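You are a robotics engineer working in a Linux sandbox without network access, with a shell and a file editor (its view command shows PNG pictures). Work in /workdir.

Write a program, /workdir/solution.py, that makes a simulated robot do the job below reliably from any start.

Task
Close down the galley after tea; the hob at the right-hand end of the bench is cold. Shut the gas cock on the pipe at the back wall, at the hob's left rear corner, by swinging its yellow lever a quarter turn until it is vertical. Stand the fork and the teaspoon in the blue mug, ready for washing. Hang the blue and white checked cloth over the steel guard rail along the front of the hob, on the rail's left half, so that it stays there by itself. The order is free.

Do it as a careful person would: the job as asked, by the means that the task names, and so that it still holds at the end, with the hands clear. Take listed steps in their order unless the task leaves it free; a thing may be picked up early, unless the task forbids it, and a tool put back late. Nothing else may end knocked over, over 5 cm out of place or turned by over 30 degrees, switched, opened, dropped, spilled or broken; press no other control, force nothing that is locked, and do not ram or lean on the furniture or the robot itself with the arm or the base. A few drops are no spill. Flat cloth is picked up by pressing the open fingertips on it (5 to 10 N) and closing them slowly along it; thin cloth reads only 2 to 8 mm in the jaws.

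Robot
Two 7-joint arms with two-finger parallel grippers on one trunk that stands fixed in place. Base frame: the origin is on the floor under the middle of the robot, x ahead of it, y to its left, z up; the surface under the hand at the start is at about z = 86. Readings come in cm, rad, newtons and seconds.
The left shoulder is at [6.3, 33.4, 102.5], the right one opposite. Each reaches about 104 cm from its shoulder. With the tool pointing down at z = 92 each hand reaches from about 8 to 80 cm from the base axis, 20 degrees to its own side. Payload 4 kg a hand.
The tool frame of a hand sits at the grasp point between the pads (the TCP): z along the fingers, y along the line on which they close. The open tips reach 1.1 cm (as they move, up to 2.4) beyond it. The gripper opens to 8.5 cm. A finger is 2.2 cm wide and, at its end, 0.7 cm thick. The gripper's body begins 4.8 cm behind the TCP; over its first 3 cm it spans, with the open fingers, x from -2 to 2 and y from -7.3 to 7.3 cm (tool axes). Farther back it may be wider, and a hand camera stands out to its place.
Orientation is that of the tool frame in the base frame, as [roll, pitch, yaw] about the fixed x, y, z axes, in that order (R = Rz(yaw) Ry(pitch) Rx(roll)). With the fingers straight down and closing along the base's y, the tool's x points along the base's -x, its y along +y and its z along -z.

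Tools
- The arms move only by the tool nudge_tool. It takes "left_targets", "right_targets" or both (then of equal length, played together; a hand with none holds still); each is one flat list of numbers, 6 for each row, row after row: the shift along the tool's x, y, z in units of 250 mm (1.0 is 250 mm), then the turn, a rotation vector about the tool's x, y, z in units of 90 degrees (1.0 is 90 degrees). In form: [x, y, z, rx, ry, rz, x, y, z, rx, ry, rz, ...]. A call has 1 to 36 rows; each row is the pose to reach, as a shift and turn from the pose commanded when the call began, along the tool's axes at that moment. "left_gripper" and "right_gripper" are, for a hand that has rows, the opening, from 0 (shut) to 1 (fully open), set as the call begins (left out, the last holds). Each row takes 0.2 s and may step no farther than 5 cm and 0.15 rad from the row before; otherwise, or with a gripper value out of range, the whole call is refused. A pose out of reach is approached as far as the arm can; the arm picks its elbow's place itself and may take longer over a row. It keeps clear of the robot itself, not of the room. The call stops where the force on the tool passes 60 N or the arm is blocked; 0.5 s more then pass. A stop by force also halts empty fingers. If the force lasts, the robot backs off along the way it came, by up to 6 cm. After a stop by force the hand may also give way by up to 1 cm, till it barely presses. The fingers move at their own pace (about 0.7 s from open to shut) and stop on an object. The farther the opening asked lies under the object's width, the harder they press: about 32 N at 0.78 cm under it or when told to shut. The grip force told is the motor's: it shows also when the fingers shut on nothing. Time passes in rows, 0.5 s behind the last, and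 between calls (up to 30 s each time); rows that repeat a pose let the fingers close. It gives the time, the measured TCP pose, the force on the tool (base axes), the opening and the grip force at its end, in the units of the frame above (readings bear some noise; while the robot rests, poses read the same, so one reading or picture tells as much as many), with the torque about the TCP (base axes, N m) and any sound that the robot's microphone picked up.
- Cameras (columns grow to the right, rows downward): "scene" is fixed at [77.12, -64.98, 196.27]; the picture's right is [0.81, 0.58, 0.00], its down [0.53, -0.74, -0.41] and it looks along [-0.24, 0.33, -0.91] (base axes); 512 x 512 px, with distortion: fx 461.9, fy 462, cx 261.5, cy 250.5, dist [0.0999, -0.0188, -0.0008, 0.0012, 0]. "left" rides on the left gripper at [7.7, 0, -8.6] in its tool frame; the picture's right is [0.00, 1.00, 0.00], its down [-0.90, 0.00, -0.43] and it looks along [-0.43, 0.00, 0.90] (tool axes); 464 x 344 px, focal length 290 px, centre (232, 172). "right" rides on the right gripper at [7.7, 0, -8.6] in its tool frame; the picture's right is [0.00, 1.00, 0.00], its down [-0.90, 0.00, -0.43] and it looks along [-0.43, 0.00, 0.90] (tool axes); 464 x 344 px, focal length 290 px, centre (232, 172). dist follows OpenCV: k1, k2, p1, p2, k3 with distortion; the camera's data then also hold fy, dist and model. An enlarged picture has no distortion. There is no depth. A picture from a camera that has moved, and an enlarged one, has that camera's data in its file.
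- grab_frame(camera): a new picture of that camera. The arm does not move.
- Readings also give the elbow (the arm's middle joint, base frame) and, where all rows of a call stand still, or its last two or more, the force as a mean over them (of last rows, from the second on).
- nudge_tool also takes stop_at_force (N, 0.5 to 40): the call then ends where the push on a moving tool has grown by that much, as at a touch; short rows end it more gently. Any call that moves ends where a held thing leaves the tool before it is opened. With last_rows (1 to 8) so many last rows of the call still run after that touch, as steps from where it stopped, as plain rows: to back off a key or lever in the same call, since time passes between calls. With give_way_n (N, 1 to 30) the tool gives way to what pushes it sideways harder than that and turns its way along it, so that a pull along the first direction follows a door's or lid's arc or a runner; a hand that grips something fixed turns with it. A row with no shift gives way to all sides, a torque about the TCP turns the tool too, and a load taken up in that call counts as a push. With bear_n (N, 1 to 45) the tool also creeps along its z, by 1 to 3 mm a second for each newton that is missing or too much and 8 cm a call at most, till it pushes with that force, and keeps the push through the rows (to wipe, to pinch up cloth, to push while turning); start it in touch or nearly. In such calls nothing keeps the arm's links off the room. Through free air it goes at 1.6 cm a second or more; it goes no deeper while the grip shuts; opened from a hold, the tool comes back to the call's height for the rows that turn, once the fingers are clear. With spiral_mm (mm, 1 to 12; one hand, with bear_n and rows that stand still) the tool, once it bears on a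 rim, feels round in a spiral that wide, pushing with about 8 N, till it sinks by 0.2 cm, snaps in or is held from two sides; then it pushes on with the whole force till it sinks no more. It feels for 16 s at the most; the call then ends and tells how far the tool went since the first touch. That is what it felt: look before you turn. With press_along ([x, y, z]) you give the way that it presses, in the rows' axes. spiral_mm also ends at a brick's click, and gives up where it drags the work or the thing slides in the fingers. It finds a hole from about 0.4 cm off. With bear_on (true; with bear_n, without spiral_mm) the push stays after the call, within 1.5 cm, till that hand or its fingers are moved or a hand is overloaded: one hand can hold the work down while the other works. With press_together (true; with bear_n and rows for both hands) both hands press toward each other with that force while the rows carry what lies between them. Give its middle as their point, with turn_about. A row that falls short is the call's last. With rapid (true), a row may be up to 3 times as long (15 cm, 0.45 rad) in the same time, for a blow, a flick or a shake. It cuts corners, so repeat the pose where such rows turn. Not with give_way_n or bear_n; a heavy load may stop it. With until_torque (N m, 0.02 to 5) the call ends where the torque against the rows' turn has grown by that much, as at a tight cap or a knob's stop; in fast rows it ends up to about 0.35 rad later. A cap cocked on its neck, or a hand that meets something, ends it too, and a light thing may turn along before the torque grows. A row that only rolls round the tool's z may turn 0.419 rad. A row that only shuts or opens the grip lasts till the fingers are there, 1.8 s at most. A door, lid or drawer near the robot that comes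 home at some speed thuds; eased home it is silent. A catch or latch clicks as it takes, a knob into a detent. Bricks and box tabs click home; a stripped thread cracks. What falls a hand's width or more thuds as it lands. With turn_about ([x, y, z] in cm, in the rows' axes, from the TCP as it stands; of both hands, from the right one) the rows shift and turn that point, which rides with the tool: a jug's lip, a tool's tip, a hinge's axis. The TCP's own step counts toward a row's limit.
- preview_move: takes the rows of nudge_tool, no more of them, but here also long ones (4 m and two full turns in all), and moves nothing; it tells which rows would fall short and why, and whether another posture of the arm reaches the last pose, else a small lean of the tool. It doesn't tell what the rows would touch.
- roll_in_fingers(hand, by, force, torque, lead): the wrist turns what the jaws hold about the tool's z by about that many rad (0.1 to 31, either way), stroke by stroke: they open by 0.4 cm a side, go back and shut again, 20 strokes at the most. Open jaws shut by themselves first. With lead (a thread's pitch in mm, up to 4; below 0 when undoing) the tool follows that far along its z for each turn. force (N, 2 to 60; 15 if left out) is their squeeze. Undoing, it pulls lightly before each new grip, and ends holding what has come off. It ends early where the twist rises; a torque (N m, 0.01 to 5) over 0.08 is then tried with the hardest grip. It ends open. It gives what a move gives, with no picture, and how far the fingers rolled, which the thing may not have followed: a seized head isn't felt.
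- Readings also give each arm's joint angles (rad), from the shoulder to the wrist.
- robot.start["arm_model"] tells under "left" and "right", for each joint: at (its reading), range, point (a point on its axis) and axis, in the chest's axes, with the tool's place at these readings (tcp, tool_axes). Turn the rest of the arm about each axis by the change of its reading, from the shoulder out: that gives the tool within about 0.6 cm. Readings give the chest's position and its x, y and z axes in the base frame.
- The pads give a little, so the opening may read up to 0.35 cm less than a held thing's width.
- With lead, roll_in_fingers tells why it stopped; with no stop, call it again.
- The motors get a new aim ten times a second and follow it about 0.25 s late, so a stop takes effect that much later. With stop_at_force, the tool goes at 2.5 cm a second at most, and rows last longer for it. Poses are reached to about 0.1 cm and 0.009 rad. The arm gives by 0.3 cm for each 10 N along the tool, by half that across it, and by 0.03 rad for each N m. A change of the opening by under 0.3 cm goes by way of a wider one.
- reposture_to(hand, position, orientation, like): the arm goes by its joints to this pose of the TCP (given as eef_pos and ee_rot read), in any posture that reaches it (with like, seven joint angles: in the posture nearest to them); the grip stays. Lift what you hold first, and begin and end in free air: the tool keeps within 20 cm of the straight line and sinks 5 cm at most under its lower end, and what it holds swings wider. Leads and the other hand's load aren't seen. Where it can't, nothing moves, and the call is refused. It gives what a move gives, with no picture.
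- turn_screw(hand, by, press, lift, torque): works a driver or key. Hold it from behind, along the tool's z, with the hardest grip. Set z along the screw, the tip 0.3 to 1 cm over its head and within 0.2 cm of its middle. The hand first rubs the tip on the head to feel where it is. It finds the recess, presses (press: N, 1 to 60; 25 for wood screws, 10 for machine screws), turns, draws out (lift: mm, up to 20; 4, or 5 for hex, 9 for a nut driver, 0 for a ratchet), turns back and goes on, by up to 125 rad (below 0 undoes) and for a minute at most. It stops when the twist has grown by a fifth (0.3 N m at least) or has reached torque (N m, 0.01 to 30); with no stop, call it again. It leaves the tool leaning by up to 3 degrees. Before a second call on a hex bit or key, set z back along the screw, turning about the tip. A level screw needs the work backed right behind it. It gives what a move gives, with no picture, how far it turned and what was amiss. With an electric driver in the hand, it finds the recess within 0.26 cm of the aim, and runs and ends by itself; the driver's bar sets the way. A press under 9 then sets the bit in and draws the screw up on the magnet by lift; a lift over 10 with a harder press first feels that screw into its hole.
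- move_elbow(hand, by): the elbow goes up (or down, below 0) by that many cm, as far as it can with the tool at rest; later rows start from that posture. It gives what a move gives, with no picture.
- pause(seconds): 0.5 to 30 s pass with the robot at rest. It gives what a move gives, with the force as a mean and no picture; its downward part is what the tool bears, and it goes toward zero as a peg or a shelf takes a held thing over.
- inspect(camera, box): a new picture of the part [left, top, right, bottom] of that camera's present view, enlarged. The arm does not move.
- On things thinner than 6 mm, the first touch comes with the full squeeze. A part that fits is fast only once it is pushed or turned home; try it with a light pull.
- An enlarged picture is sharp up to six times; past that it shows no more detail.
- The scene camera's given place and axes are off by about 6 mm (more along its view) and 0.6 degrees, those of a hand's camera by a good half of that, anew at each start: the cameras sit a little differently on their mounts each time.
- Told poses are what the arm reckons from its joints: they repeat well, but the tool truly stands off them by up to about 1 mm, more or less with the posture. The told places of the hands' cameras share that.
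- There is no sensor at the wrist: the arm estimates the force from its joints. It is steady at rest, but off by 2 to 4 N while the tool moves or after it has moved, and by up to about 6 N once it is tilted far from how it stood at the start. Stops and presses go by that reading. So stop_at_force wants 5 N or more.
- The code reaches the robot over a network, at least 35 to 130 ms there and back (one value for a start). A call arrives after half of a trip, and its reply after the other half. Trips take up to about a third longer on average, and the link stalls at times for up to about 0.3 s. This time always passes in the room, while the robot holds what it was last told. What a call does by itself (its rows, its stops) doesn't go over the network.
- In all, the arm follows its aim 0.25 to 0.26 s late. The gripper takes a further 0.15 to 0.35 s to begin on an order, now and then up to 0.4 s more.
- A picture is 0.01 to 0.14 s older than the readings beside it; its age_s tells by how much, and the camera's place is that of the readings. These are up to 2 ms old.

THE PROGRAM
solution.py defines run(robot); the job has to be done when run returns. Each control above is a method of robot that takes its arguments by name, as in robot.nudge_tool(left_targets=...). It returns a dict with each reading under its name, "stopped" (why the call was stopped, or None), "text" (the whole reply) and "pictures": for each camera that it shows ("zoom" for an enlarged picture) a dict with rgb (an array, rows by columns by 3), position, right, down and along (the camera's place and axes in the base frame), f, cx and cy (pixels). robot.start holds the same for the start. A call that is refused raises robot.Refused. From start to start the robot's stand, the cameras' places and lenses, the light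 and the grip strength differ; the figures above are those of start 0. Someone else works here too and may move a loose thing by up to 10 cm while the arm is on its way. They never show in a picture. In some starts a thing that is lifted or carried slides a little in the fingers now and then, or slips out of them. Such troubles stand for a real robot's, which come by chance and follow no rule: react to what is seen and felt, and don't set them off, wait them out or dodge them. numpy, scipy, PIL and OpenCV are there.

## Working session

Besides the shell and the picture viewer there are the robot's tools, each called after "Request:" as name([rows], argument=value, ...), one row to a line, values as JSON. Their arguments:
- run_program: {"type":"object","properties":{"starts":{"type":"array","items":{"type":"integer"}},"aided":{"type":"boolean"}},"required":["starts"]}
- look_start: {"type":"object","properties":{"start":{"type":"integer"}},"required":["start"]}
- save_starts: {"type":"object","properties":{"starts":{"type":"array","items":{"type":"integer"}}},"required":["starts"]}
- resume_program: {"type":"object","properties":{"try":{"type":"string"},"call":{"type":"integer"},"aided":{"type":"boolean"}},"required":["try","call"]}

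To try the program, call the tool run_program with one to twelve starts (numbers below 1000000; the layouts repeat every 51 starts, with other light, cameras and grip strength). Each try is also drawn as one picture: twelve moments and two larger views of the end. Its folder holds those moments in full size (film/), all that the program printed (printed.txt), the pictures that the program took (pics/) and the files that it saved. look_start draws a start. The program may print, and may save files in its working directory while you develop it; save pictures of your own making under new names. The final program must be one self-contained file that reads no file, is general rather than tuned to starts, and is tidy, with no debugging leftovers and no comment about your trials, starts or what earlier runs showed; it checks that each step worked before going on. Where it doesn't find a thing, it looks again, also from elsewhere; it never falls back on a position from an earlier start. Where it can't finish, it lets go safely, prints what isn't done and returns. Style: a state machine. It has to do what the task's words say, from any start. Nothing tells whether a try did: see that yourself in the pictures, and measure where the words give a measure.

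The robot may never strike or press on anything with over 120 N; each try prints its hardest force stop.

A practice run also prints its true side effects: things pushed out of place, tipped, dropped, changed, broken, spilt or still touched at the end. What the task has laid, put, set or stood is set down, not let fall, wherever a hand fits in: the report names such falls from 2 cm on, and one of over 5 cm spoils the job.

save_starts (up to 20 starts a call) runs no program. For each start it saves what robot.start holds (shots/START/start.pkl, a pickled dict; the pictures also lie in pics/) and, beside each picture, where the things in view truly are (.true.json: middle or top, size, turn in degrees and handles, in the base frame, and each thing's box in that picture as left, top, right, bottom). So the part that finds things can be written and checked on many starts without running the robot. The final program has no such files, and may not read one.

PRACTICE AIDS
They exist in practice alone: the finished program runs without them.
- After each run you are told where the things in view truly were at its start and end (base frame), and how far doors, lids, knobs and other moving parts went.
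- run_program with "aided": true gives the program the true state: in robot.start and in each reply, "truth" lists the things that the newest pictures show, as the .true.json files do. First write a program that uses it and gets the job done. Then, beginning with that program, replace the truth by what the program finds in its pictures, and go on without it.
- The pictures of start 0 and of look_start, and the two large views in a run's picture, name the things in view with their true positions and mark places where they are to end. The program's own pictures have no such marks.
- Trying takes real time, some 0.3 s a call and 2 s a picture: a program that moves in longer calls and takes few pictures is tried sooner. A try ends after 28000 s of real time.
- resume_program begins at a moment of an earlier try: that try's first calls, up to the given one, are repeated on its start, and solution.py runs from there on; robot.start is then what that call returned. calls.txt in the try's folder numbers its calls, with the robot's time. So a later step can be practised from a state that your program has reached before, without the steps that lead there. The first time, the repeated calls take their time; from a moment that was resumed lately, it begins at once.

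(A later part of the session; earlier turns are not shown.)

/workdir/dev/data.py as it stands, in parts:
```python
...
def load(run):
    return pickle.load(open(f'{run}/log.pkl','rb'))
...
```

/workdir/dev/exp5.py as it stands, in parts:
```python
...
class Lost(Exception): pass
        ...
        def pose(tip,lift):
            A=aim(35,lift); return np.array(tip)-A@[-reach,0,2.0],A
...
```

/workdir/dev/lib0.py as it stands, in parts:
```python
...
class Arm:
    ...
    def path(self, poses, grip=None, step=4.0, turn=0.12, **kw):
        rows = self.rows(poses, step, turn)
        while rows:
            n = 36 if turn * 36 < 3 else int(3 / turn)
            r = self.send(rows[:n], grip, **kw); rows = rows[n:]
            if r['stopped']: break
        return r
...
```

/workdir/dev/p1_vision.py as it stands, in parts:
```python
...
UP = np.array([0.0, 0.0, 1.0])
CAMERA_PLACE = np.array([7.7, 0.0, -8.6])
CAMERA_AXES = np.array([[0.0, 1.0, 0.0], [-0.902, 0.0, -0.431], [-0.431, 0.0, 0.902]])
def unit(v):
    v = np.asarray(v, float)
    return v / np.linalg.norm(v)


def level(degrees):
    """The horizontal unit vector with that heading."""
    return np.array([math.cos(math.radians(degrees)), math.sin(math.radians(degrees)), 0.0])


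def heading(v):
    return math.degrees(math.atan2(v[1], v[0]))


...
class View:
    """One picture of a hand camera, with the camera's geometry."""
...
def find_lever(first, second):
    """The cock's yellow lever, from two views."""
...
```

```bash
cd /workdir/dev
cat > p2_arm.py <<'E'


# ---------------------------------------------------------------- arms

class Hindered(Exception):
    """The arm did not get where it was sent."""


class Slipped(Exception):
    """What the hand held has left it."""


def aim(azimuth, lift=0.0, roll=0.0):
    """Tool axes with the fingers raised by lift from straight down toward the azimuth, the camera on the upper side."""
    ahead, angle = level(azimuth), math.radians(lift)
    x, z = ahead * math.cos(angle) + UP * math.sin(angle), ahead * math.sin(angle) - UP * math.cos(angle)
    return np.column_stack([x, np.cross(z, x), z]) @ Rotation.from_euler("x", roll, degrees=True).as_matrix()


def camera_pose(place, target):
    """The tool pose that puts a hand's camera at the place, looking at the target."""
    along = unit(target - place)
    right = unit(np.cross(along, UP))
    axes = Rotation.from_matrix(np.column_stack([right, np.cross(along, right), along]) @ CAMERA_AXES).as_matrix()
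    return place - axes @ CAMERA_PLACE, axes


def turn_between(first, second):
    return Rotation.from_matrix(first.T @ second).as_rotvec()


class Kinematics:
    """The arm's model, used to ask for postures with the elbow up and the wrist far from its limits."""

    def __init__(self, start, side):
        model, chest, origin = start["arm_model"][side], np.array(start["chest axes"]).T, np.array(start["chest position"])
        self.zero, self.limits = np.array(model["at"]), np.array(model["range"])
        self.points = np.array(model["point"]) @ chest.T + origin
        self.axes = np.array([unit(chest @ axis) for axis in model["axis"]])
        self.tcp, self.tool = chest @ model["tcp"] + origin, chest @ np.array(model["tool_axes"]).T

    def forward(self, angles):
        turn, shift, points, axes = np.eye(3), np.zeros(3), [], []
        for point, axis, angle in zip(self.points, self.axes, angles - self.zero):
            points.append(turn @ point + shift)
            axes.append(turn @ axis)
            joint = Rotation.from_rotvec(axis * angle).as_matrix()
            turn, shift = turn @ joint, shift + turn @ (point - joint @ point)
        return turn @ self.tcp + shift, turn @ self.tool, np.array(points), np.array(axes)

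    def posture(self, position, rotation, wrist):
        azimuth = math.radians(heading(position - self.points[1])) * self.axes[0][2]
        seed = np.array([azimuth, 0.3, 0.0, 1.3, *wrist])
        angles = seed
        for round_ in range(80):
            tcp, tool, points, axes = self.forward(angles)
            error = np.concatenate([(position - tcp) / 50, Rotation.from_matrix(rotation @ tool.T).as_rotvec()])
            jacobian = np.vstack([np.cross(axes, tcp - points).T / 50, axes.T])
            inverse = jacobian.T @ np.linalg.inv(jacobian @ jacobian.T + 1e-3 * np.eye(6))
            step = inverse @ error
            if round_ < 65:
                step += (np.eye(7) - inverse @ jacobian) @ ((seed - angles) * [0, 0, 0.3, 0, 0.1, 0, 0])
            angles = np.clip(angles + step * min(1, 0.3 / (np.abs(step).max() + 1e-9)), *(self.limits + [0.03, -0.03]).T)
        return angles


class Arm:
    """Moves one hand by poses in the base frame, and watches over what it holds."""

    def __init__(self, robot, side, wrist):
        self.robot, self.side, self.wrist = robot, side, wrist
        self.kinematics = Kinematics(robot.start, side)
        self.holding = False
        self._read(robot.start)
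        self.position, self.rotation = self.measured

    def _read(self, reply):
        self.measured = np.array(reply[self.side + "_eef_pos"]), Rotation.from_euler("xyz", reply[self.side + "_ee_rot"]).as_matrix()
        self.opening = reply[self.side + "_opening"]

    def _finish(self, reply, pose, may_touch=False, creeps=False):
        """Takes in a move's reply; tells whether the move ended at a touch."""
        self._read(reply)
        stop = reply["stopped"] or ""
        short = np.linalg.norm(self.measured[0] - pose[0]) > 1.2 or np.linalg.norm(turn_between(self.measured[1], pose[1])) > 0.1
        self.position, self.rotation = self.measured if stop or short or creeps else pose
        if self.holding and (self.opening < 0.1 or "left the tool" in stop):
            self.holding = False
            raise Slipped
        if may_touch and "as much as was asked" in stop:
            return True
        if stop or (short and not creeps):
            raise Hindered(stop or "the pose is out of reach")
        return False

    def _send(self, rows, grip=None, **options):
        numbers = [np.concatenate([self.rotation.T @ (position - self.position) / 25, turn_between(self.rotation, rotation) / (math.pi / 2)])
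                   for position, rotation in rows]
        options[self.side + "_targets"] = np.ravel(numbers).tolist()
        if grip is not None:
            options[self.side + "_gripper"] = float(grip)
        return self._finish(self.robot.nudge_tool(**options), rows[-1], "stop_at_force" in options, "bear_n" in options)

    def follow(self, poses, step=4.0, turn=0.12, grip=None, touch=None):
        """Goes through the poses in rows of at most step cm and turn rad; tells whether a push of touch N ended it."""
        rows, last = [], (self.position, self.rotation)
        for position, rotation in poses:
            shift, spin = position - last[0], turn_between(last[1], rotation)
            count = max(1, math.ceil(np.linalg.norm(shift) / step), math.ceil(np.linalg.norm(spin) / turn))
            rows += [(last[0] + shift * k / count, last[1] @ Rotation.from_rotvec(spin * k / count).as_matrix()) for k in range(1, count + 1)]
            last = (position, rotation)
        batch = min(36, int(2.8 / turn))
        options = {"stop_at_force": touch} if touch else {}
        return any(self._send(rows[first:first + batch], grip, **options) for first in range(0, len(rows), batch))

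    def move(self, position, rotation=None, **options):
        return self.follow([(position, self.rotation if rotation is None else rotation)], **options)

    def shift(self, offset, **options):
        return self.move(self.position + offset, **options)

    def grip(self, opening, **options):
        self._send([(self.position, self.rotation)] * 4, opening, **options)

    def travel(self, position, rotation):
        """Goes to a pose through free air; a large turn is made by the joints, so that the elbow stays up."""
        if np.linalg.norm(turn_between(self.rotation, rotation)) > 0.65:
            try:
                reply = self.robot.reposture_to(hand=self.side, position=position.tolist(),
                                                orientation=Rotation.from_matrix(rotation).as_euler("xyz").tolist(),
                                                like=self.kinematics.posture(position, rotation, self.wrist).tolist())
            except self.robot.Refused:
                pass
            else:
                self._finish(reply, (position, rotation))
                return
        self.move(position, rotation)

    def look(self):
        return View(self.robot.grab_frame(camera=self.side)["pictures"][self.side], self.opening)
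E
cat > /tmp/k.py <<'E'
import sys,pickle; sys.path.insert(0,'/workdir/dev')
exec(open('p1_vision.py').read()+open('p2_arm.py').read())
np.set_printoptions(precision=2, suppress=True, linewidth=200)
s=pickle.load(open('/workdir/shots/0/start.pkl','rb'))
KL,KR=Kinematics(s,'left'),Kinematics(s,'right'); print(KR.limits.T)
def show(K,n,p,R,w):
    p=np.array(p,float); q=K.posture(p,R,w); t,T,pts,_=K.forward(q); print(n,'tcp',p,'q',q,'err',round(np.linalg.norm(t-p),2),round(np.linalg.norm(turn_between(T,R)),3),'elbow',pts[3],'wrist',pts[5])
for dy in (0,10):
  mug=np.array([84,-24+dy,86.]); D=np.array([0,dy,0])
  for w in ((1.3,-1,-1),):
    for n,c,t in (('A',[48,8,126],[80,-18,90]),('B',[68,14,128],[80,-18,90]),('obs',[66,0,124],[84,-24,98]),('standby',[58,24,126],[80,-18,90]),('cloth',[58,24,124],[33,-48,100])):
        show(KL,n,*camera_pose(np.array(c,float)+D,np.array(t,float)+D),w)
  w=(0,1.4,0)
  for lift in (58,62,66,70):
    R=aim(35,lift)
    for z in (11.5,0): show(KR,f'lift{lift}',mug+[0,0,z]-R@[-13,0,2],R,w)
  show(KR,'near',[26,-45+dy,116],aim(0,25),w); show(KR,'near',[26,-15+dy,116],aim(0,25),w)
  for roll in (0,30,-30): show(KR,f'spoon{roll}',[31,-40+dy,88.4],aim(90,0,roll),w); print(aim(90,0,roll)[:,2])
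  for h in (-90,180,135,-135): show(KR,f'h{h}',[50,-20+dy,88.4],aim(h),w)
E
python3 /tmp/k.py
```

```text
[[-3.05 -2.2  -3.05  0.03 -3.05 -2.04 -3.05]
 [ 3.05  2.2   3.05  2.53  3.05  2.04  3.05]]
A tcp [ 52.82   4.08 116.27] q [ 0.41  0.03  0.01  2.22  0.62 -0.48 -0.49] err 0.0 0.0 elbow [  7.55  32.91 144.52] wrist [ 29.7   22.89 124.6 ]
B tcp [ 69.76   9.32 117.6 ] q [-0.01  0.59  0.09  1.24  1.85 -1.24 -1.42] err 0.0 0.0 elbow [ 29.41  33.73 137.43] wrist [ 59.72  36.09 129.46]
obs tcp [ 69.75  -5.   114.3 ] q [ 0.3   0.53 -0.    1.59  1.27 -0.64 -1.01] err 0.0 0.0 elbow [ 26.37  27.36 138.85] wrist [ 51.86  18.88 122.52]
standby tcp [ 61.19  17.92 116.72] q [-0.26  0.42  0.02  1.76  1.62 -1.3  -0.99] err 0.0 0.0 elbow [ 22.26  37.95 140.97] wrist [ 47.13  44.77 123.  ]
cloth tcp [ 54.85  14.94 117.58] q [-0.25  0.9  -0.14  1.2   1.79 -2.01 -1.06] err 0.21 0.007 elbow [ 37.66  41.72 128.78] wrist [ 64.92  43.88 113.26]
lift58 tcp [ 88.25 -21.02 109.58] q [-0.16  0.81 -0.25  0.96 -0.68  0.64  1.07] err 0.0 0.0 elbow [ 35.89 -38.29 131.61] wrist [ 66.75 -36.09 125.97]
lift58 tcp [ 88.25 -21.02  98.08] q [-0.24  0.94 -0.41  1.14 -0.81  0.41  1.38] err 0.0 0.0 elbow [ 38.68 -41.5  127.58] wrist [ 66.75 -36.08 114.47]
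lift62 tcp [ 87.55 -21.51 109.92] q [-0.21  0.79 -0.31  1.07 -0.83  0.56  1.26] err 0.0 0.0 elbow [ 34.84 -39.82 132.34] wrist [ 65.16 -37.2  124.43]
lift62 tcp [ 87.55 -21.51  98.42] q [-0.34  0.96 -0.56  1.22 -0.93  0.31  1.6 ] err 0.0 0.0 elbow [ 38.08 -44.87 126.97] wrist [ 65.16 -37.19 112.93]
lift66 tcp [ 86.83 -22.02 110.19] q [-0.27  0.77 -0.36  1.17 -1.04  0.5   1.49] err 0.0 0.0 elbow [ 34.   -41.25 132.77] wrist [ 63.67 -38.24 122.76]
lift66 tcp [ 86.83 -22.02  98.69] q [-0.51  1.07 -0.9   1.29 -0.58  0.14  1.48] err 0.0 0.0 elbow [ 37.7  -51.43 123.11] wrist [ 63.67 -38.24 111.26]
lift70 tcp [ 86.1  -22.53 110.4 ] q [-0.29  0.76 -0.34  1.26 -1.32  0.51  1.78] err 0.0 0.0 elbow [ 33.4  -41.76 133.17] wrist [ 62.27 -39.21 120.97]
lift70 tcp [ 86.1  -22.53  98.9 ] q [-0.6   1.17 -1.1   1.36 -0.19  0.04  1.25] err 0.0 0.0 elbow [ 37.28 -55.58 119.29] wrist [ 62.28 -39.22 109.47]
near tcp [ 26. -45. 116.] q [-0.87 -0.43  0.09  1.9  -0.32  1.42  0.96] err 0.0 0.0 elbow [ -5.8  -19.94 140.7 ] wrist [ 12.9  -45.01 144.04]
near tcp [ 26. -15. 116.] q [ 1.12 -0.29 -0.05  1.82  0.39  1.44 -1.18] err 0.0 0.0 elbow [  1.15 -44.14 142.76] wrist [ 12.92 -15.   144.05]
spoon0 tcp [ 31.  -40.   88.4] q [-0.28  0.16 -0.    2.32  0.    0.67  1.85] err 0.0 0.0 elbow [ 12.09 -35.3  144.04] wrist [ 31.   -40.02 119.35]
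[ 0.  0. -1.]
spoon30 tcp [ 31.  -40.   88.4] q [-0.17  0.51  0.01  1.92  0.09  1.22  1.7 ] err 0.0 0.0 elbow [ 26.28 -36.96 139.12] wrist [ 46.47 -40.02 115.2 ]
[-0.5   0.   -0.87]
spoon-30 tcp [ 31.  -40.   88.4] q [ 0.49 -0.27  0.96  2.5  -0.25  0.07  2.31] err 16.61 0.266 elbow [ -3.22 -38.88 143.11] wrist [ 19.54 -43.62 121.93]
[ 0.5  -0.   -0.87]
h-90 tcp [ 50.  -20.   88.4] q [ 0.28  0.53  0.    1.71  0.    0.9  -1.86] err 0.0 0.0 elbow [ 26.49 -27.57 138.82] wrist [ 50.01 -20.   119.35]
h180 tcp [ 50.  -20.   88.4] q [ 0.28  0.53 -0.    1.71  0.    0.9   2.86] err 0.0 0.0 elbow [ 26.49 -27.57 138.82] wrist [ 50.01 -20.01 119.35]
h135 tcp [ 50.  -20.   88.4] q [ 0.28  0.53 -0.    1.71  0.    0.9   2.07] err 0.0 0.0 elbow [ 26.49 -27.57 138.82] wrist [ 50.01 -20.02 119.35]
h-135 tcp [ 50.  -20.   88.4] q [ 0.28  0.53  0.    1.71 -0.    0.9  -2.64] err 0.0 0.0 elbow [ 26.49 -27.57 138.82] wrist [ 50.01 -20.01 119.35]
A tcp [ 52.82  14.08 116.27] q [ 0.   -0.01 -0.    2.27  1.16 -0.72 -0.83] err 0.0 0.0 elbow [  5.41  33.55 144.54] wrist [ 29.7   32.89 124.6 ]
B tcp [ 69.76  19.32 117.6 ] q [-0.19  0.63  0.1   1.17  1.88 -1.42 -1.39] err 0.0 0.0 elbow [ 30.15  38.13 136.55] wrist [ 59.72  46.09 129.45]
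obs tcp [ 69.75   5.   114.3 ] q [ 0.09  0.49  0.01  1.66  1.39 -0.82 -1.03] err 0.0 0.0 elbow [ 25.66  31.73 139.65] wrist [ 51.86  28.88 122.52]
standby tcp [ 61.19  27.92 116.72] q [-0.46  0.49  0.04  1.64  1.73 -1.49 -1.02] err 0.0 0.0 elbow [ 23.53  42.29 139.58] wrist [ 47.13  54.77 123.  ]
cloth tcp [ 54.85  24.94 117.58] q [-0.53  1.   -0.44  1.06  2.01 -2.01 -1.18] err 0.74 0.024 elbow [ 36.11  51.21 125.55] wrist [ 64.92  53.89 113.26]
lift58 tcp [ 88.25 -11.02 109.58] q [ 0.02  0.82 -0.23  0.95 -0.55  0.53  0.87] err 0.0 0.0 elbow [ 36.56 -33.05 131.39] wrist [ 66.75 -26.09 125.97]
lift58 tcp [ 88.25 -11.02  98.08] q [-0.09  0.95 -0.44  1.12 -0.58  0.27  1.1 ] err 0.0 0.0 elbow [ 39.92 -36.53 127.12] wrist [ 66.75 -26.09 114.47]
lift62 tcp [ 87.55 -11.51 109.92] q [-0.05  0.79 -0.32  1.07 -0.68  0.42  1.05] err 0.0 0.0 elbow [ 35.71 -35.04 132.19] wrist [ 65.16 -27.2  124.43]
lift62 tcp [ 87.55 -11.51  98.42] q [-0.22  1.   -0.69  1.21 -0.4   0.12  1.08] err 0.0 0.0 elbow [ 40.11 -41.32 125.66] wrist [ 65.16 -27.2  112.93]
lift66 tcp [ 86.83 -12.02 110.19] q [-0.14  0.79 -0.47  1.17 -0.82  0.3   1.28] err 0.0 0.0 elbow [ 35.29 -37.88 132.28] wrist [ 63.67 -28.24 122.76]
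lift66 tcp [ 86.83 -12.02  98.69] q [-0.32  1.06 -0.87  1.29 -0.01 -0.    0.82] err 0.0 0.0 elbow [ 40.26 -45.21 123.63] wrist [ 63.67 -28.24 111.26]
lift70 tcp [ 86.1  -12.53 110.4 ] q [-0.33  0.87 -0.82  1.26 -0.52  0.12  1.18] err 0.0 0.0 elbow [ 35.96 -43.94 129.91] wrist [ 62.28 -29.22 120.97]
lift70 tcp [ 86.1  -12.53  98.9 ] q [-0.37  1.08 -0.9   1.37  0.48 -0.12  0.38] err 0.0 0.0 elbow [ 40.04 -46.96 122.88] wrist [ 62.28 -29.22 109.48]
near tcp [ 26. -35. 116.] q [-0.14 -0.6   0.04  1.95 -0.06  1.36  0.18] err 0.0 0.0 elbow [-17.42 -30.17 137.32] wrist [ 12.91 -35.01 144.05]
near tcp [ 26.  -5. 116.] q [ 1.31 -0.06 -0.01  1.65  0.42  1.46 -1.35] err 0.0 0.0 elbow [  5.86 -35.64 144.46] wrist [ 12.93  -5.   144.05]
spoon0 tcp [ 31.  -30.   88.4] q [0.11 0.14 0.   2.34 0.   0.66 1.46] err 0.0 0.0 elbow [ 11.86 -32.87 144.14] wrist [ 31.   -30.02 119.35]
[ 0.  0. -1.]
spoon30 tcp [ 31.  -30.   88.4] q [ 0.07  0.51 -0.    1.94 -0.04  1.22  1.52] err 0.0 0.0 elbow [ 26.36 -32.17 139.28] wrist [ 46.48 -30.02 115.2 ]
[-0.5   0.   -0.87]
spoon-30 tcp [ 31.  -30.   88.4] q [-0.29 -0.2  -0.46  2.5   0.17  0.04  1.21] err 16.77 0.268 elbow [ -2.45 -31.15 143.65] wrist [ 20.43 -28.57 122.22]
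[ 0.5  -0.   -0.87]
h-90 tcp [ 50.  -10.   88.4] q [ 0.48  0.6   0.    1.57 -0.    0.97 -2.05] err 0.0 0.0 elbow [ 27.34 -22.52 137.19] wrist [ 50.01 -10.   119.35]
h180 tcp [ 50.  -10.   88.4] q [ 0.48  0.6  -0.    1.57  0.    0.97  2.66] err 0.0 0.0 elbow [ 27.34 -22.53 137.19] wrist [ 50.01 -10.01 119.35]
h135 tcp [ 50.  -10.   88.4] q [ 0.48  0.6  -0.    1.57  0.    0.97  1.88] err 0.0 0.0 elbow [ 27.34 -22.53 137.19] wrist [ 50.01 -10.02 119.35]
h-135 tcp [ 50.  -10.   88.4] q [ 0.48  0.6   0.    1.57 -0.    0.97 -2.84] err 0.0 0.0 elbow [ 27.34 -22.52 137.19] wrist [ 50.01 -10.01 119.35]
```

```bash
cd /workdir; ls; ls dev runs; wc -l dev/p1_vision.py dev/p2_arm.py
```

```text
dev
pics
runs
shots
solution.py
start0
dev:
data.py
exp1.py
exp2.py
exp3.py
exp4.py
exp5.py
geo.py
lib0.py
m.png
m2.png
mont.py
p1_vision.py
p2_arm.py
s1.png
s2.png
sheet.py
t_held.py
t_lev.py
t_mug.py
t_rail.py
t_ut.py
tab.py

runs:
002_start1
004_start0
005_start0
006_start0
007_start0
008_start0
009_start0
010_start1
010_start12
010_start15
010_start2
010_start3
010_start5
010_start7
010_start9
  561 dev/p1_vision.py
  140 dev/p2_arm.py
  701 total
```

```bash
cd /workdir; sed -n 1,420p dev/p1_vision.py
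```

```text
import math
from dataclasses import dataclass

import cv2
import numpy as np
from scipy import ndimage, optimize, spatial
from scipy.sparse import csgraph
from scipy.spatial.transform import Rotation

BENCH = 86.0
UP = np.array([0.0, 0.0, 1.0])
CAMERA_PLACE = np.array([7.7, 0.0, -8.6])
CAMERA_AXES = np.array([[0.0, 1.0, 0.0], [-0.902, 0.0, -0.431], [-0.431, 0.0, 0.902]])


def unit(v):
    v = np.asarray(v, float)
    return v / np.linalg.norm(v)


def level(degrees):
    """The horizontal unit vector with that heading."""
    return np.array([math.cos(math.radians(degrees)), math.sin(math.radians(degrees)), 0.0])


def heading(v):
    return math.degrees(math.atan2(v[1], v[0]))


def disc(size):
    size = int(round(size)) | 1
    return cv2.getStructuringElement(cv2.MORPH_ELLIPSE, (size, size))


def blur(image, sigma):
    return cv2.GaussianBlur(image, (0, 0), sigma)


class View:
    """One picture of a hand camera, with the camera's geometry."""

    def __init__(self, picture, opening):
        self.rgb = np.asarray(picture["rgb"], np.float32)
        self.log = np.log(blur(self.rgb, 0.6) + 8.0)
        self.shade = self.log.mean(2)
        self.origin = np.asarray(picture["position"], float)
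        self.axes = np.array([picture["right"], picture["down"], picture["along"]], float)
        self.focal = float(picture["f"])
        self.centre = np.array([picture["cx"], picture["cy"]], float)
        self.clear = self._beside_fingers(opening)

    def _pixels(self, local):
        return self.centre + self.focal * local[..., :2] / np.maximum(local[..., 2:], 0.1)

    def _beside_fingers(self, opening):
        """Mask of the pixels that the hand's own fingers do not hide."""
        mask = np.ones(self.rgb.shape[:2], np.uint8)
        gap, tip = opening / 2, 2.8 - 1.3 * (opening / 8.5) ** 2
        finger = ((1.3, gap - 0.3, gap + 1.3, tip), (1.5, gap - 0.2, gap + 2.2, tip - 4.5))
        linkage = ((1.6, gap - 0.1, gap + 3.6, tip - 4.2), (2.2, gap - 0.1, 7.5, -6.0))
        for side in (-1, 1):
            for part in (finger, linkage):
                corners = np.array([[sx * x, side * y, z] for x, y0, y1, z in part for sx in (-1, 1) for y in (y0, y1)])
                pixels = self._pixels((corners - CAMERA_PLACE) @ CAMERA_AXES.T)
                cv2.fillConvexPoly(mask, cv2.convexHull(pixels.round().astype(np.int32)), 0)
        return mask.astype(np.float32)

    def project(self, points):
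        return self._pixels((np.asarray(points, float) - self.origin) @ self.axes.T)

    def ray(self, pixel):
        return unit(np.append((np.asarray(pixel, float) - self.centre) / self.focal, 1.0) @ self.axes)

    def sample(self, image, points):
        """The image's values where the points appear, and which of the points are in sight."""
        shape = np.shape(points)[:-1]
        pixels = (self.project(points) - 0.5).astype(np.float32).reshape(-1, shape[-1], 2)
        values = cv2.remap(image, pixels, None, cv2.INTER_LINEAR, borderMode=cv2.BORDER_REPLICATE)
        seen = cv2.remap(self.clear, pixels, None, cv2.INTER_LINEAR) > 0.99
        return values.reshape(shape + image.shape[2:]), seen.reshape(shape)

    def on_level(self, pixel, z):
        ray = self.ray(pixel)
        return self.origin + ray * (z - self.origin[2]) / min(ray[2], -0.2)


class Plan:
    """A regular grid on a level plane, onto which pictures are rectified. Rows run along x, columns along y."""

    def __init__(self, low, high, z, step):
        self.low, self.z, self.step = np.asarray(low[:2], float), z, step
        x, y = np.meshgrid(np.arange(low[0], high[0], step), np.arange(low[1], high[1], step), indexing="ij")
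        self.points = np.dstack([x, y, np.full_like(x, z)])

    @classmethod
    def under(cls, view, z, step, reach=36.0):
        """The part of the plane that the view shows well."""
        height, width = view.rgb.shape[:2]
        corners = np.array([view.on_level((u, v), z) for u in (0, width) for v in (0, height)])
        middle = view.on_level(view.centre, z)
        return cls(np.maximum(corners.min(0), middle - reach), np.minimum(corners.max(0), middle + reach), z, step)

    def place(self, row, column):
        return np.array([self.low[0] + row * self.step, self.low[1] + column * self.step, self.z])

    def sample(self, image, points):
        cells = ((points[..., :2] - self.low) / self.step).astype(np.float32)
        return cv2.remap(image.astype(np.float32), cells[..., 1], cells[..., 0], cv2.INTER_LINEAR)


def peaks(score, spacing, floor, count):
    """Cells of the highest local maxima of a map."""
    rows, columns = np.nonzero((score >= ndimage.maximum_filter(score, spacing)) & (score > floor))
    order = np.argsort(-score[rows, columns])[:count]
    return list(zip(rows[order], columns[order]))


def run_around(flags, index, gap):
    """First and last index of the run of set flags at the index, bridging short gaps."""
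    bridged = ndimage.binary_closing(flags, np.ones(gap + 1)) | flags
    labels, _ = ndimage.label(bridged)
    if not labels[index]:
        return None
    members = np.nonzero(labels == labels[index])[0]
    return members[0], members[-1]


# ---------------------------------------------------------------- cutlery

@dataclass
class Stroke:
    """A thin straight mark on the bench. For cutlery, end is the handle's end and tip the head's."""

    end: np.ndarray
    tip: np.ndarray
    widths: np.ndarray = None
    whole: bool = True
    flaw: float = 0.0

    @property
    def length(self):
        return float(np.linalg.norm(self.tip - self.end))

    @property
    def along(self):
        return unit(self.tip - self.end)

    @property
    def middle(self):
        return (self.tip + self.end) / 2

    def head_first(self):
        third = len(self.widths) // 3
        return self.widths[:third].mean() > self.widths[-third:].mean()

    def turned(self):
        return Stroke(self.tip, self.end, self.widths[::-1], self.whole, self.flaw)

    def is_cutlery(self):
        count = len(self.widths)
        handle, head = self.widths[count // 20:count * 11 // 20], np.median(self.widths[count * 15 // 20:count * 19 // 20])
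        return self.whole and self.flaw < 1 and np.median(handle) > 0.3 and max(np.percentile(handle, 85) + 0.4, 1.7) < head < 3.8


class Marks:
    """How strongly each spot of the bench stands out from its surroundings, in a shade that ignores blue checks."""

    def __init__(self, view):
        self.plan = Plan.under(view, BENCH + 0.8, 0.15)
        log, self.seen = view.sample(view.log, self.plan.points)
        shade = log[..., 2] + 0.17 * np.maximum(log[..., 2] - log[..., 0], 0)
        nearest = ndimage.distance_transform_edt(~self.seen, return_distances=False, return_indices=True)
        shade = shade[tuple(nearest)]
        ground = cv2.medianBlur(np.clip((shade - 2) * 64 + 0.5, 0, 255).astype(np.uint8), 41).astype(np.float32) / 64 + 2
        self.ink = cv2.morphologyEx(np.abs(shade - blur(ground, 2)), cv2.MORPH_CLOSE, disc(3)) * self.seen

    def lines(self, count=12):
        """Points and directions of thin straight marks with plain ground to both sides."""
        ink = cv2.resize(np.clip(self.ink / 0.4, 0, 1), None, fx=0.5, fy=0.5, interpolation=cv2.INTER_AREA)
        x, y = np.mgrid[-18:19, -18:19] * 2 * self.plan.step
        headings = np.arange(0, 180, 6)
        scores = []
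        for degrees in headings:
            u = level(degrees)
            inside, across = np.abs(x * u[0] + y * u[1]) < 4.8, np.abs(y * u[0] - x * u[1])
            core, flanks = inside & (across < 0.4), inside & (np.abs(across - 2.1) < 0.5)
            scores.append(cv2.filter2D(ink, -1, (core / core.sum() - 1.5 * flanks / flanks.sum()).astype(np.float32)))
        best, turn = np.max(scores, 0), np.argmax(scores, 0)
        return [(self.plan.place(2 * r + 0.5, 2 * c + 0.5), level(headings[turn[r, c]])) for r, c in peaks(best, 15, 0.2, count)]

    def trace(self, point, along):
        """Follows the mark at the point to its two ends."""
        s, t = np.arange(-24, 24.05, 0.1), np.arange(-3.0, 3.05, 0.1)
        for _ in range(3):
            across = np.cross(UP, along)
            strip = point + s[:, None, None] * along + t[None, :, None] * across
            ink, seen = self.plan.sample(self.ink, strip), self.plan.sample(self.seen, strip) > 0.5
            ground = min(np.percentile(ink[np.abs(s) < 5][:, side * t > 1.6], 85) for side in (-1, 1))
            strongest = ink[:, np.abs(t) < 0.85].max(1)
            run = run_around(strongest > np.clip(2.5 * ground, 0.13, 0.28), len(s) // 2, 7)
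            if run is None:
                return None
            bold = min(max(0.3 * np.median(strongest[run[0]:run[1] + 1]), 2.5 * ground, 0.16), 0.3)
            rows = run[0] + np.nonzero(strongest[run[0]:run[1] + 1] > bold)[0]
            if len(rows) < 50 or rows[-1] - rows[0] > 250:
                return None
            weights = np.minimum(ink[rows], 2.5 * bold) * (ink[rows] > bold) * (np.abs(t) < 1.75)
            middles = weights @ t / weights.sum(1)
            slope, offset = np.polyfit(s[rows], middles, 1)
            half, centre = (s[rows[-1]] - s[rows[0]]) / 2, (s[rows[-1]] + s[rows[0]]) / 2
            point, along = point + centre * along + (offset + slope * centre) * across, unit(along + slope * across)
        marked = ink[rows[0]:rows[-1] + 1] > bold
        near = marked & (np.abs(t) < 2.05)
        widths = np.maximum(np.max(near * (4 + t), 1) + np.max(near * (4 - t), 1) - 8, 0)
        clutter = sorted(marked[:, side * t > 2.05].mean() for side in (-1, 1))
        bend = np.std(middles - offset - slope * s[rows])
        whole = seen[max(rows[0] - 6, 0):rows[-1] + 7][:, np.abs(t) < 0.5].all()
        self.why = np.round([2*half, *clutter, bend, ground, bold],2)
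        flaw = max(bend / 0.3, clutter[0] / 0.12, clutter[1] / 0.6)
        return Stroke(point - half * along, point + half * along, ndimage.median_filter(widths, 9), whole, flaw)


def find_cutlery(view):
    """The pieces of cutlery that lie on the bench, wholly in view."""
    marks, found = Marks(view), []
    for point, along in marks.lines():
        stroke = marks.trace(point, along)
        if stroke is None:
            continue
        stroke = stroke.turned() if stroke.head_first() else stroke
        if stroke.is_cutlery() and all(np.linalg.norm(stroke.middle - other.middle) > 2 for other in found):
            stroke.why = marks.why
            found.append(stroke)
    return found


# ---------------------------------------------------------------- cloth

def blueness(view):
    """Blue against red, from the picture's own white."""
    blue = view.log[..., 2] - view.log[..., 0]
    light = view.log.min(2)
    return blue - np.median(blue[light >= np.percentile(light, 65)])


def check_dots(view, points, step):
    """The largest group of the cloth's dark blue squares, as points of the given grid."""
    colours, seen = view.sample(np.dstack([blueness(view), view.log[..., 0]]), points)
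    colours = blur(colours, 0.35 / step)
    shifts = [np.round(level(degrees)[:2] * 1.1 / step).astype(int) for degrees in range(0, 360, 45)]
    around = np.array([np.roll(colours, shift, (0, 1)) for shift in shifts])
    (blue, red), (blue_around, red_around) = np.moveaxis(colours, -1, 0), np.moveaxis(around, -1, 0)
    rise = blue - ((blue_around[:4] + blue_around[4:]) / 2).max(0)
    rise *= (blue > 0.1) & (blue > blue_around.max(0)) & (red < np.median(red_around, 0)) & ndimage.binary_erosion(seen, iterations=3)
    dots = np.array([points[cell] for cell in peaks(rise, int(1.6 / step), 0.06, 200)]).reshape(-1, 3)
    if not len(dots):
        return dots
    _, groups = csgraph.connected_components(spatial.distance_matrix(dots, dots) < 4.7)
    return dots[groups == np.argmax(np.bincount(groups))]


# ---------------------------------------------------------------- guard rail

@dataclass
class Rail:
    left: np.ndarray
    right: np.ndarray

    @property
    def inward(self):
        """The level direction from the rail toward the hob."""
        return np.cross(UP, unit(self.right - self.left))

    def at(self, share):
        return self.left + share * (self.right - self.left)


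def bar_strength(views, points, step):
    """Evidence, common to all views that see the place, for a thin bar running along the grid's rows."""
    maps, sights = [], []
    for view in views:
        shade, seen = view.sample(view.shade, points)
        edges = np.minimum(np.abs(np.gradient(cv2.blur(shade, (int(1.5 / step), 1)), axis=0)) / step, 1.5)
        maps.append(np.where(seen, cv2.blur(edges, (1, int(1.3 / step) | 1)), np.inf))
        sights.append(seen)
    enough = np.sum(sights, 0) >= 2
    common = np.where(enough, np.min(maps, 0), 0).astype(np.float32)
    wide, reach = cv2.blur(common, (1, int(1.5 / step) | 1)), int(2.2 / step)
    return common - (np.roll(wide, reach, 0) + np.roll(wide, -reach, 0)) / 2, enough


def find_rail(views):
    """The long level bar that runs across in front of the robot, well above the bench."""
    step = 0.25
    feet = np.array([view.on_level(view.centre, BENCH) for view in views])
    low, high = feet.min(0) - (14, 28, 0), feet.max(0) + (14, 28, 0)
    best = (0, None, None)
    for z in np.arange(BENCH + 5.5, BENCH + 14, 0.75):
        plan = Plan(low, high, z, step)
        strength, _ = bar_strength(views, plan.points, step)
        rows, columns = strength.shape
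        for slope in np.arange(-0.2, 0.201, 0.0125):
            shear = np.array([[1, 0, 0], [slope, 1, -slope * columns / 2]])
            sums = cv2.warpAffine(strength, shear, (columns, rows), flags=cv2.INTER_LINEAR | cv2.WARP_INVERSE_MAP).sum(1)
            if sums.max() > best[0]:
                best = (sums.max(), plan.place(np.argmax(sums), columns / 2), unit([slope, 1, 0]))
    _, point, along = best
    if point is None:
        return None
    s, t = np.arange(-60, 60, step), np.arange(-4, 4.01, step)

    def profile(shift):
        direction = unit(along + [shift[2] / 40, 0, 0])
        middle = point + [shift[0] + shift[1] * lean, 0, shift[1]]
        strip = middle + t[:, None, None] * np.cross(direction, UP) + s[None, :, None] * direction
        strength, enough = bar_strength(views, strip, step)
        return strength[len(t) // 2 - 1:len(t) // 2 + 2].mean(0), enough[len(t) // 2], strip[len(t) // 2]

    sight = np.mean([view.origin for view in views], 0) - point
    lean = sight[0] / sight[2]
    fit = optimize.minimize(lambda shift: -profile(shift)[0].sum(), np.zeros(3), method="Nelder-Mead",
                            options={"initial_simplex": np.vstack([np.zeros(3), np.diag([0.2, 0.6, 0.3])]), "xatol": 0.03, "fatol": 0.1})
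    strength, enough, line = profile(fit.x)
    smooth = ndimage.uniform_filter1d(strength, int(20 / step))
    present = ndimage.binary_opening(strength > 0.25 * smooth.max(), np.ones(int(1.5 / step)))
    run = run_around(present, np.argmax(smooth), int(9 / step))
    if smooth.max() < 0.2 or run is None or (run[1] - run[0]) * step < 30:
        return None
    if not enough[max(run[0] - 8, 0):run[1] + 9].all():
        return None
    return Rail(line[run[1]], line[run[0]])


# ---------------------------------------------------------------- mug

@dataclass
class Mug:
    rim: np.ndarray
    radius: float

    @property
    def foot(self):
        return np.array([self.rim[0], self.rim[1], BENCH])


CIRCLE = np.array([level(degrees) for degrees in range(0, 360, 6)])


def mug_colours(view, blue, mug):
    """How well the view shows a blue wall under this rim and a pale inside; None if it does not show them."""
    facing = heading(view.origin - mug.rim)
    wall = np.array([[mug.foot + 0.88 * mug.radius * level(facing + turn) + share * (mug.rim - mug.foot)
                      for turn in range(-50, 51, 10)] for share in np.linspace(0.15, 0.8, 6)])
    outside, seen = view.sample(blue, wall)
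    inside, seen_inside = view.sample(blue, mug.rim + 0.6 * mug.radius * CIRCLE)
    if seen.mean() < 0.5 or seen_inside.mean() < 0.5:
        return None
    return float((outside[seen] > 0.17).mean() * (inside[seen_inside] < 0.17).mean())


def find_mug(views, known=None):
    """The upright blue mug, by its dark rim. Its size takes two views; one does where the size is known."""
    step = 0.25
    ridges = [np.minimum(blur(cv2.morphologyEx(view.shade, cv2.MORPH_BLACKHAT, disc(13)), 1.0), 0.6) for view in views]
    blues = [blueness(view) for view in views]
    heights = [known.rim[2]] if known else np.arange(BENCH + 6, BENCH + 12.1, 0.6)
    radii = [known.radius] if known else np.arange(3.2, 5.3, 0.4)
    needed = 1 if known else 2
    feet = np.array([view.on_level(view.centre, BENCH + 8) for view in views])
    distance = np.hypot(*np.mgrid[-28:29, -28:29]) * step
    guesses = []
    for z in heights:
        plan = Plan(feet.min(0) - 26, feet.max(0) + 26, z, step)
        samples = [view.sample(ridge, plan.points) for view, ridge in zip(views, ridges)]
        count = np.sum([seen for _, seen in samples], 0)
        mean = (np.sum([value * seen for value, seen in samples], 0) / np.maximum(count, needed)).astype(np.float32)
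        for radius in radii:
            ring, sides = np.abs(distance - radius) < 0.25, np.abs(np.abs(distance - radius) - 0.9) < 0.25
            score = cv2.filter2D(mean, -1, (ring / ring.sum() - sides / sides.sum()).astype(np.float32))
            guesses += [(score[cell], Mug(plan.place(*cell), radius)) for cell in peaks(score, 17, 0.06, 4)]

    def rim_strength(mug):
        samples = [view.sample(ridge, mug.rim + mug.radius * CIRCLE) for view, ridge in zip(views, ridges)]
        return [value[seen].mean() for value, seen in samples if seen.mean() > 0.6]

    def merit(mug):
        colours = [c for c in (mug_colours(view, blue, mug) for view, blue in zip(views, blues)) if c is not None]
        return np.mean(colours) if len(colours) >= needed else 0.0

    rated = [(strength * merit(mug), mug) for strength, mug in sorted(guesses, key=lambda guess: -guess[0])[:80]]
    if not rated:
        return None
    first = max(rated, key=lambda guess: guess[0])[1]

    def varied(change):
        change = np.pad(change, (0, 4 - len(change)))
        return Mug(first.rim + change[:3], first.radius + change[3])

    free = 2 if known else 4
    fit = optimize.minimize(lambda change: -sum(rim_strength(varied(change))), np.zeros(free), method="Nelder-Mead",
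                            options={"initial_simplex": np.vstack([np.zeros(free), 0.25 * np.eye(free)]), "xatol": 0.02})
    mug = varied(fit.x)
    strengths = rim_strength(mug)
    mug.why = np.round(strengths, 2), round(merit(mug), 2)
    return mug if len(strengths) >= needed and np.mean(strengths) > 0.2 and merit(mug) > 0.55 else None


# ---------------------------------------------------------------- gas cock

@dataclass
class Lever:
    hub: np.ndarray
    tip: np.ndarray
    width: float

    @property
    def length(self):
        return float(np.linalg.norm(self.tip - self.hub))

    @property
```

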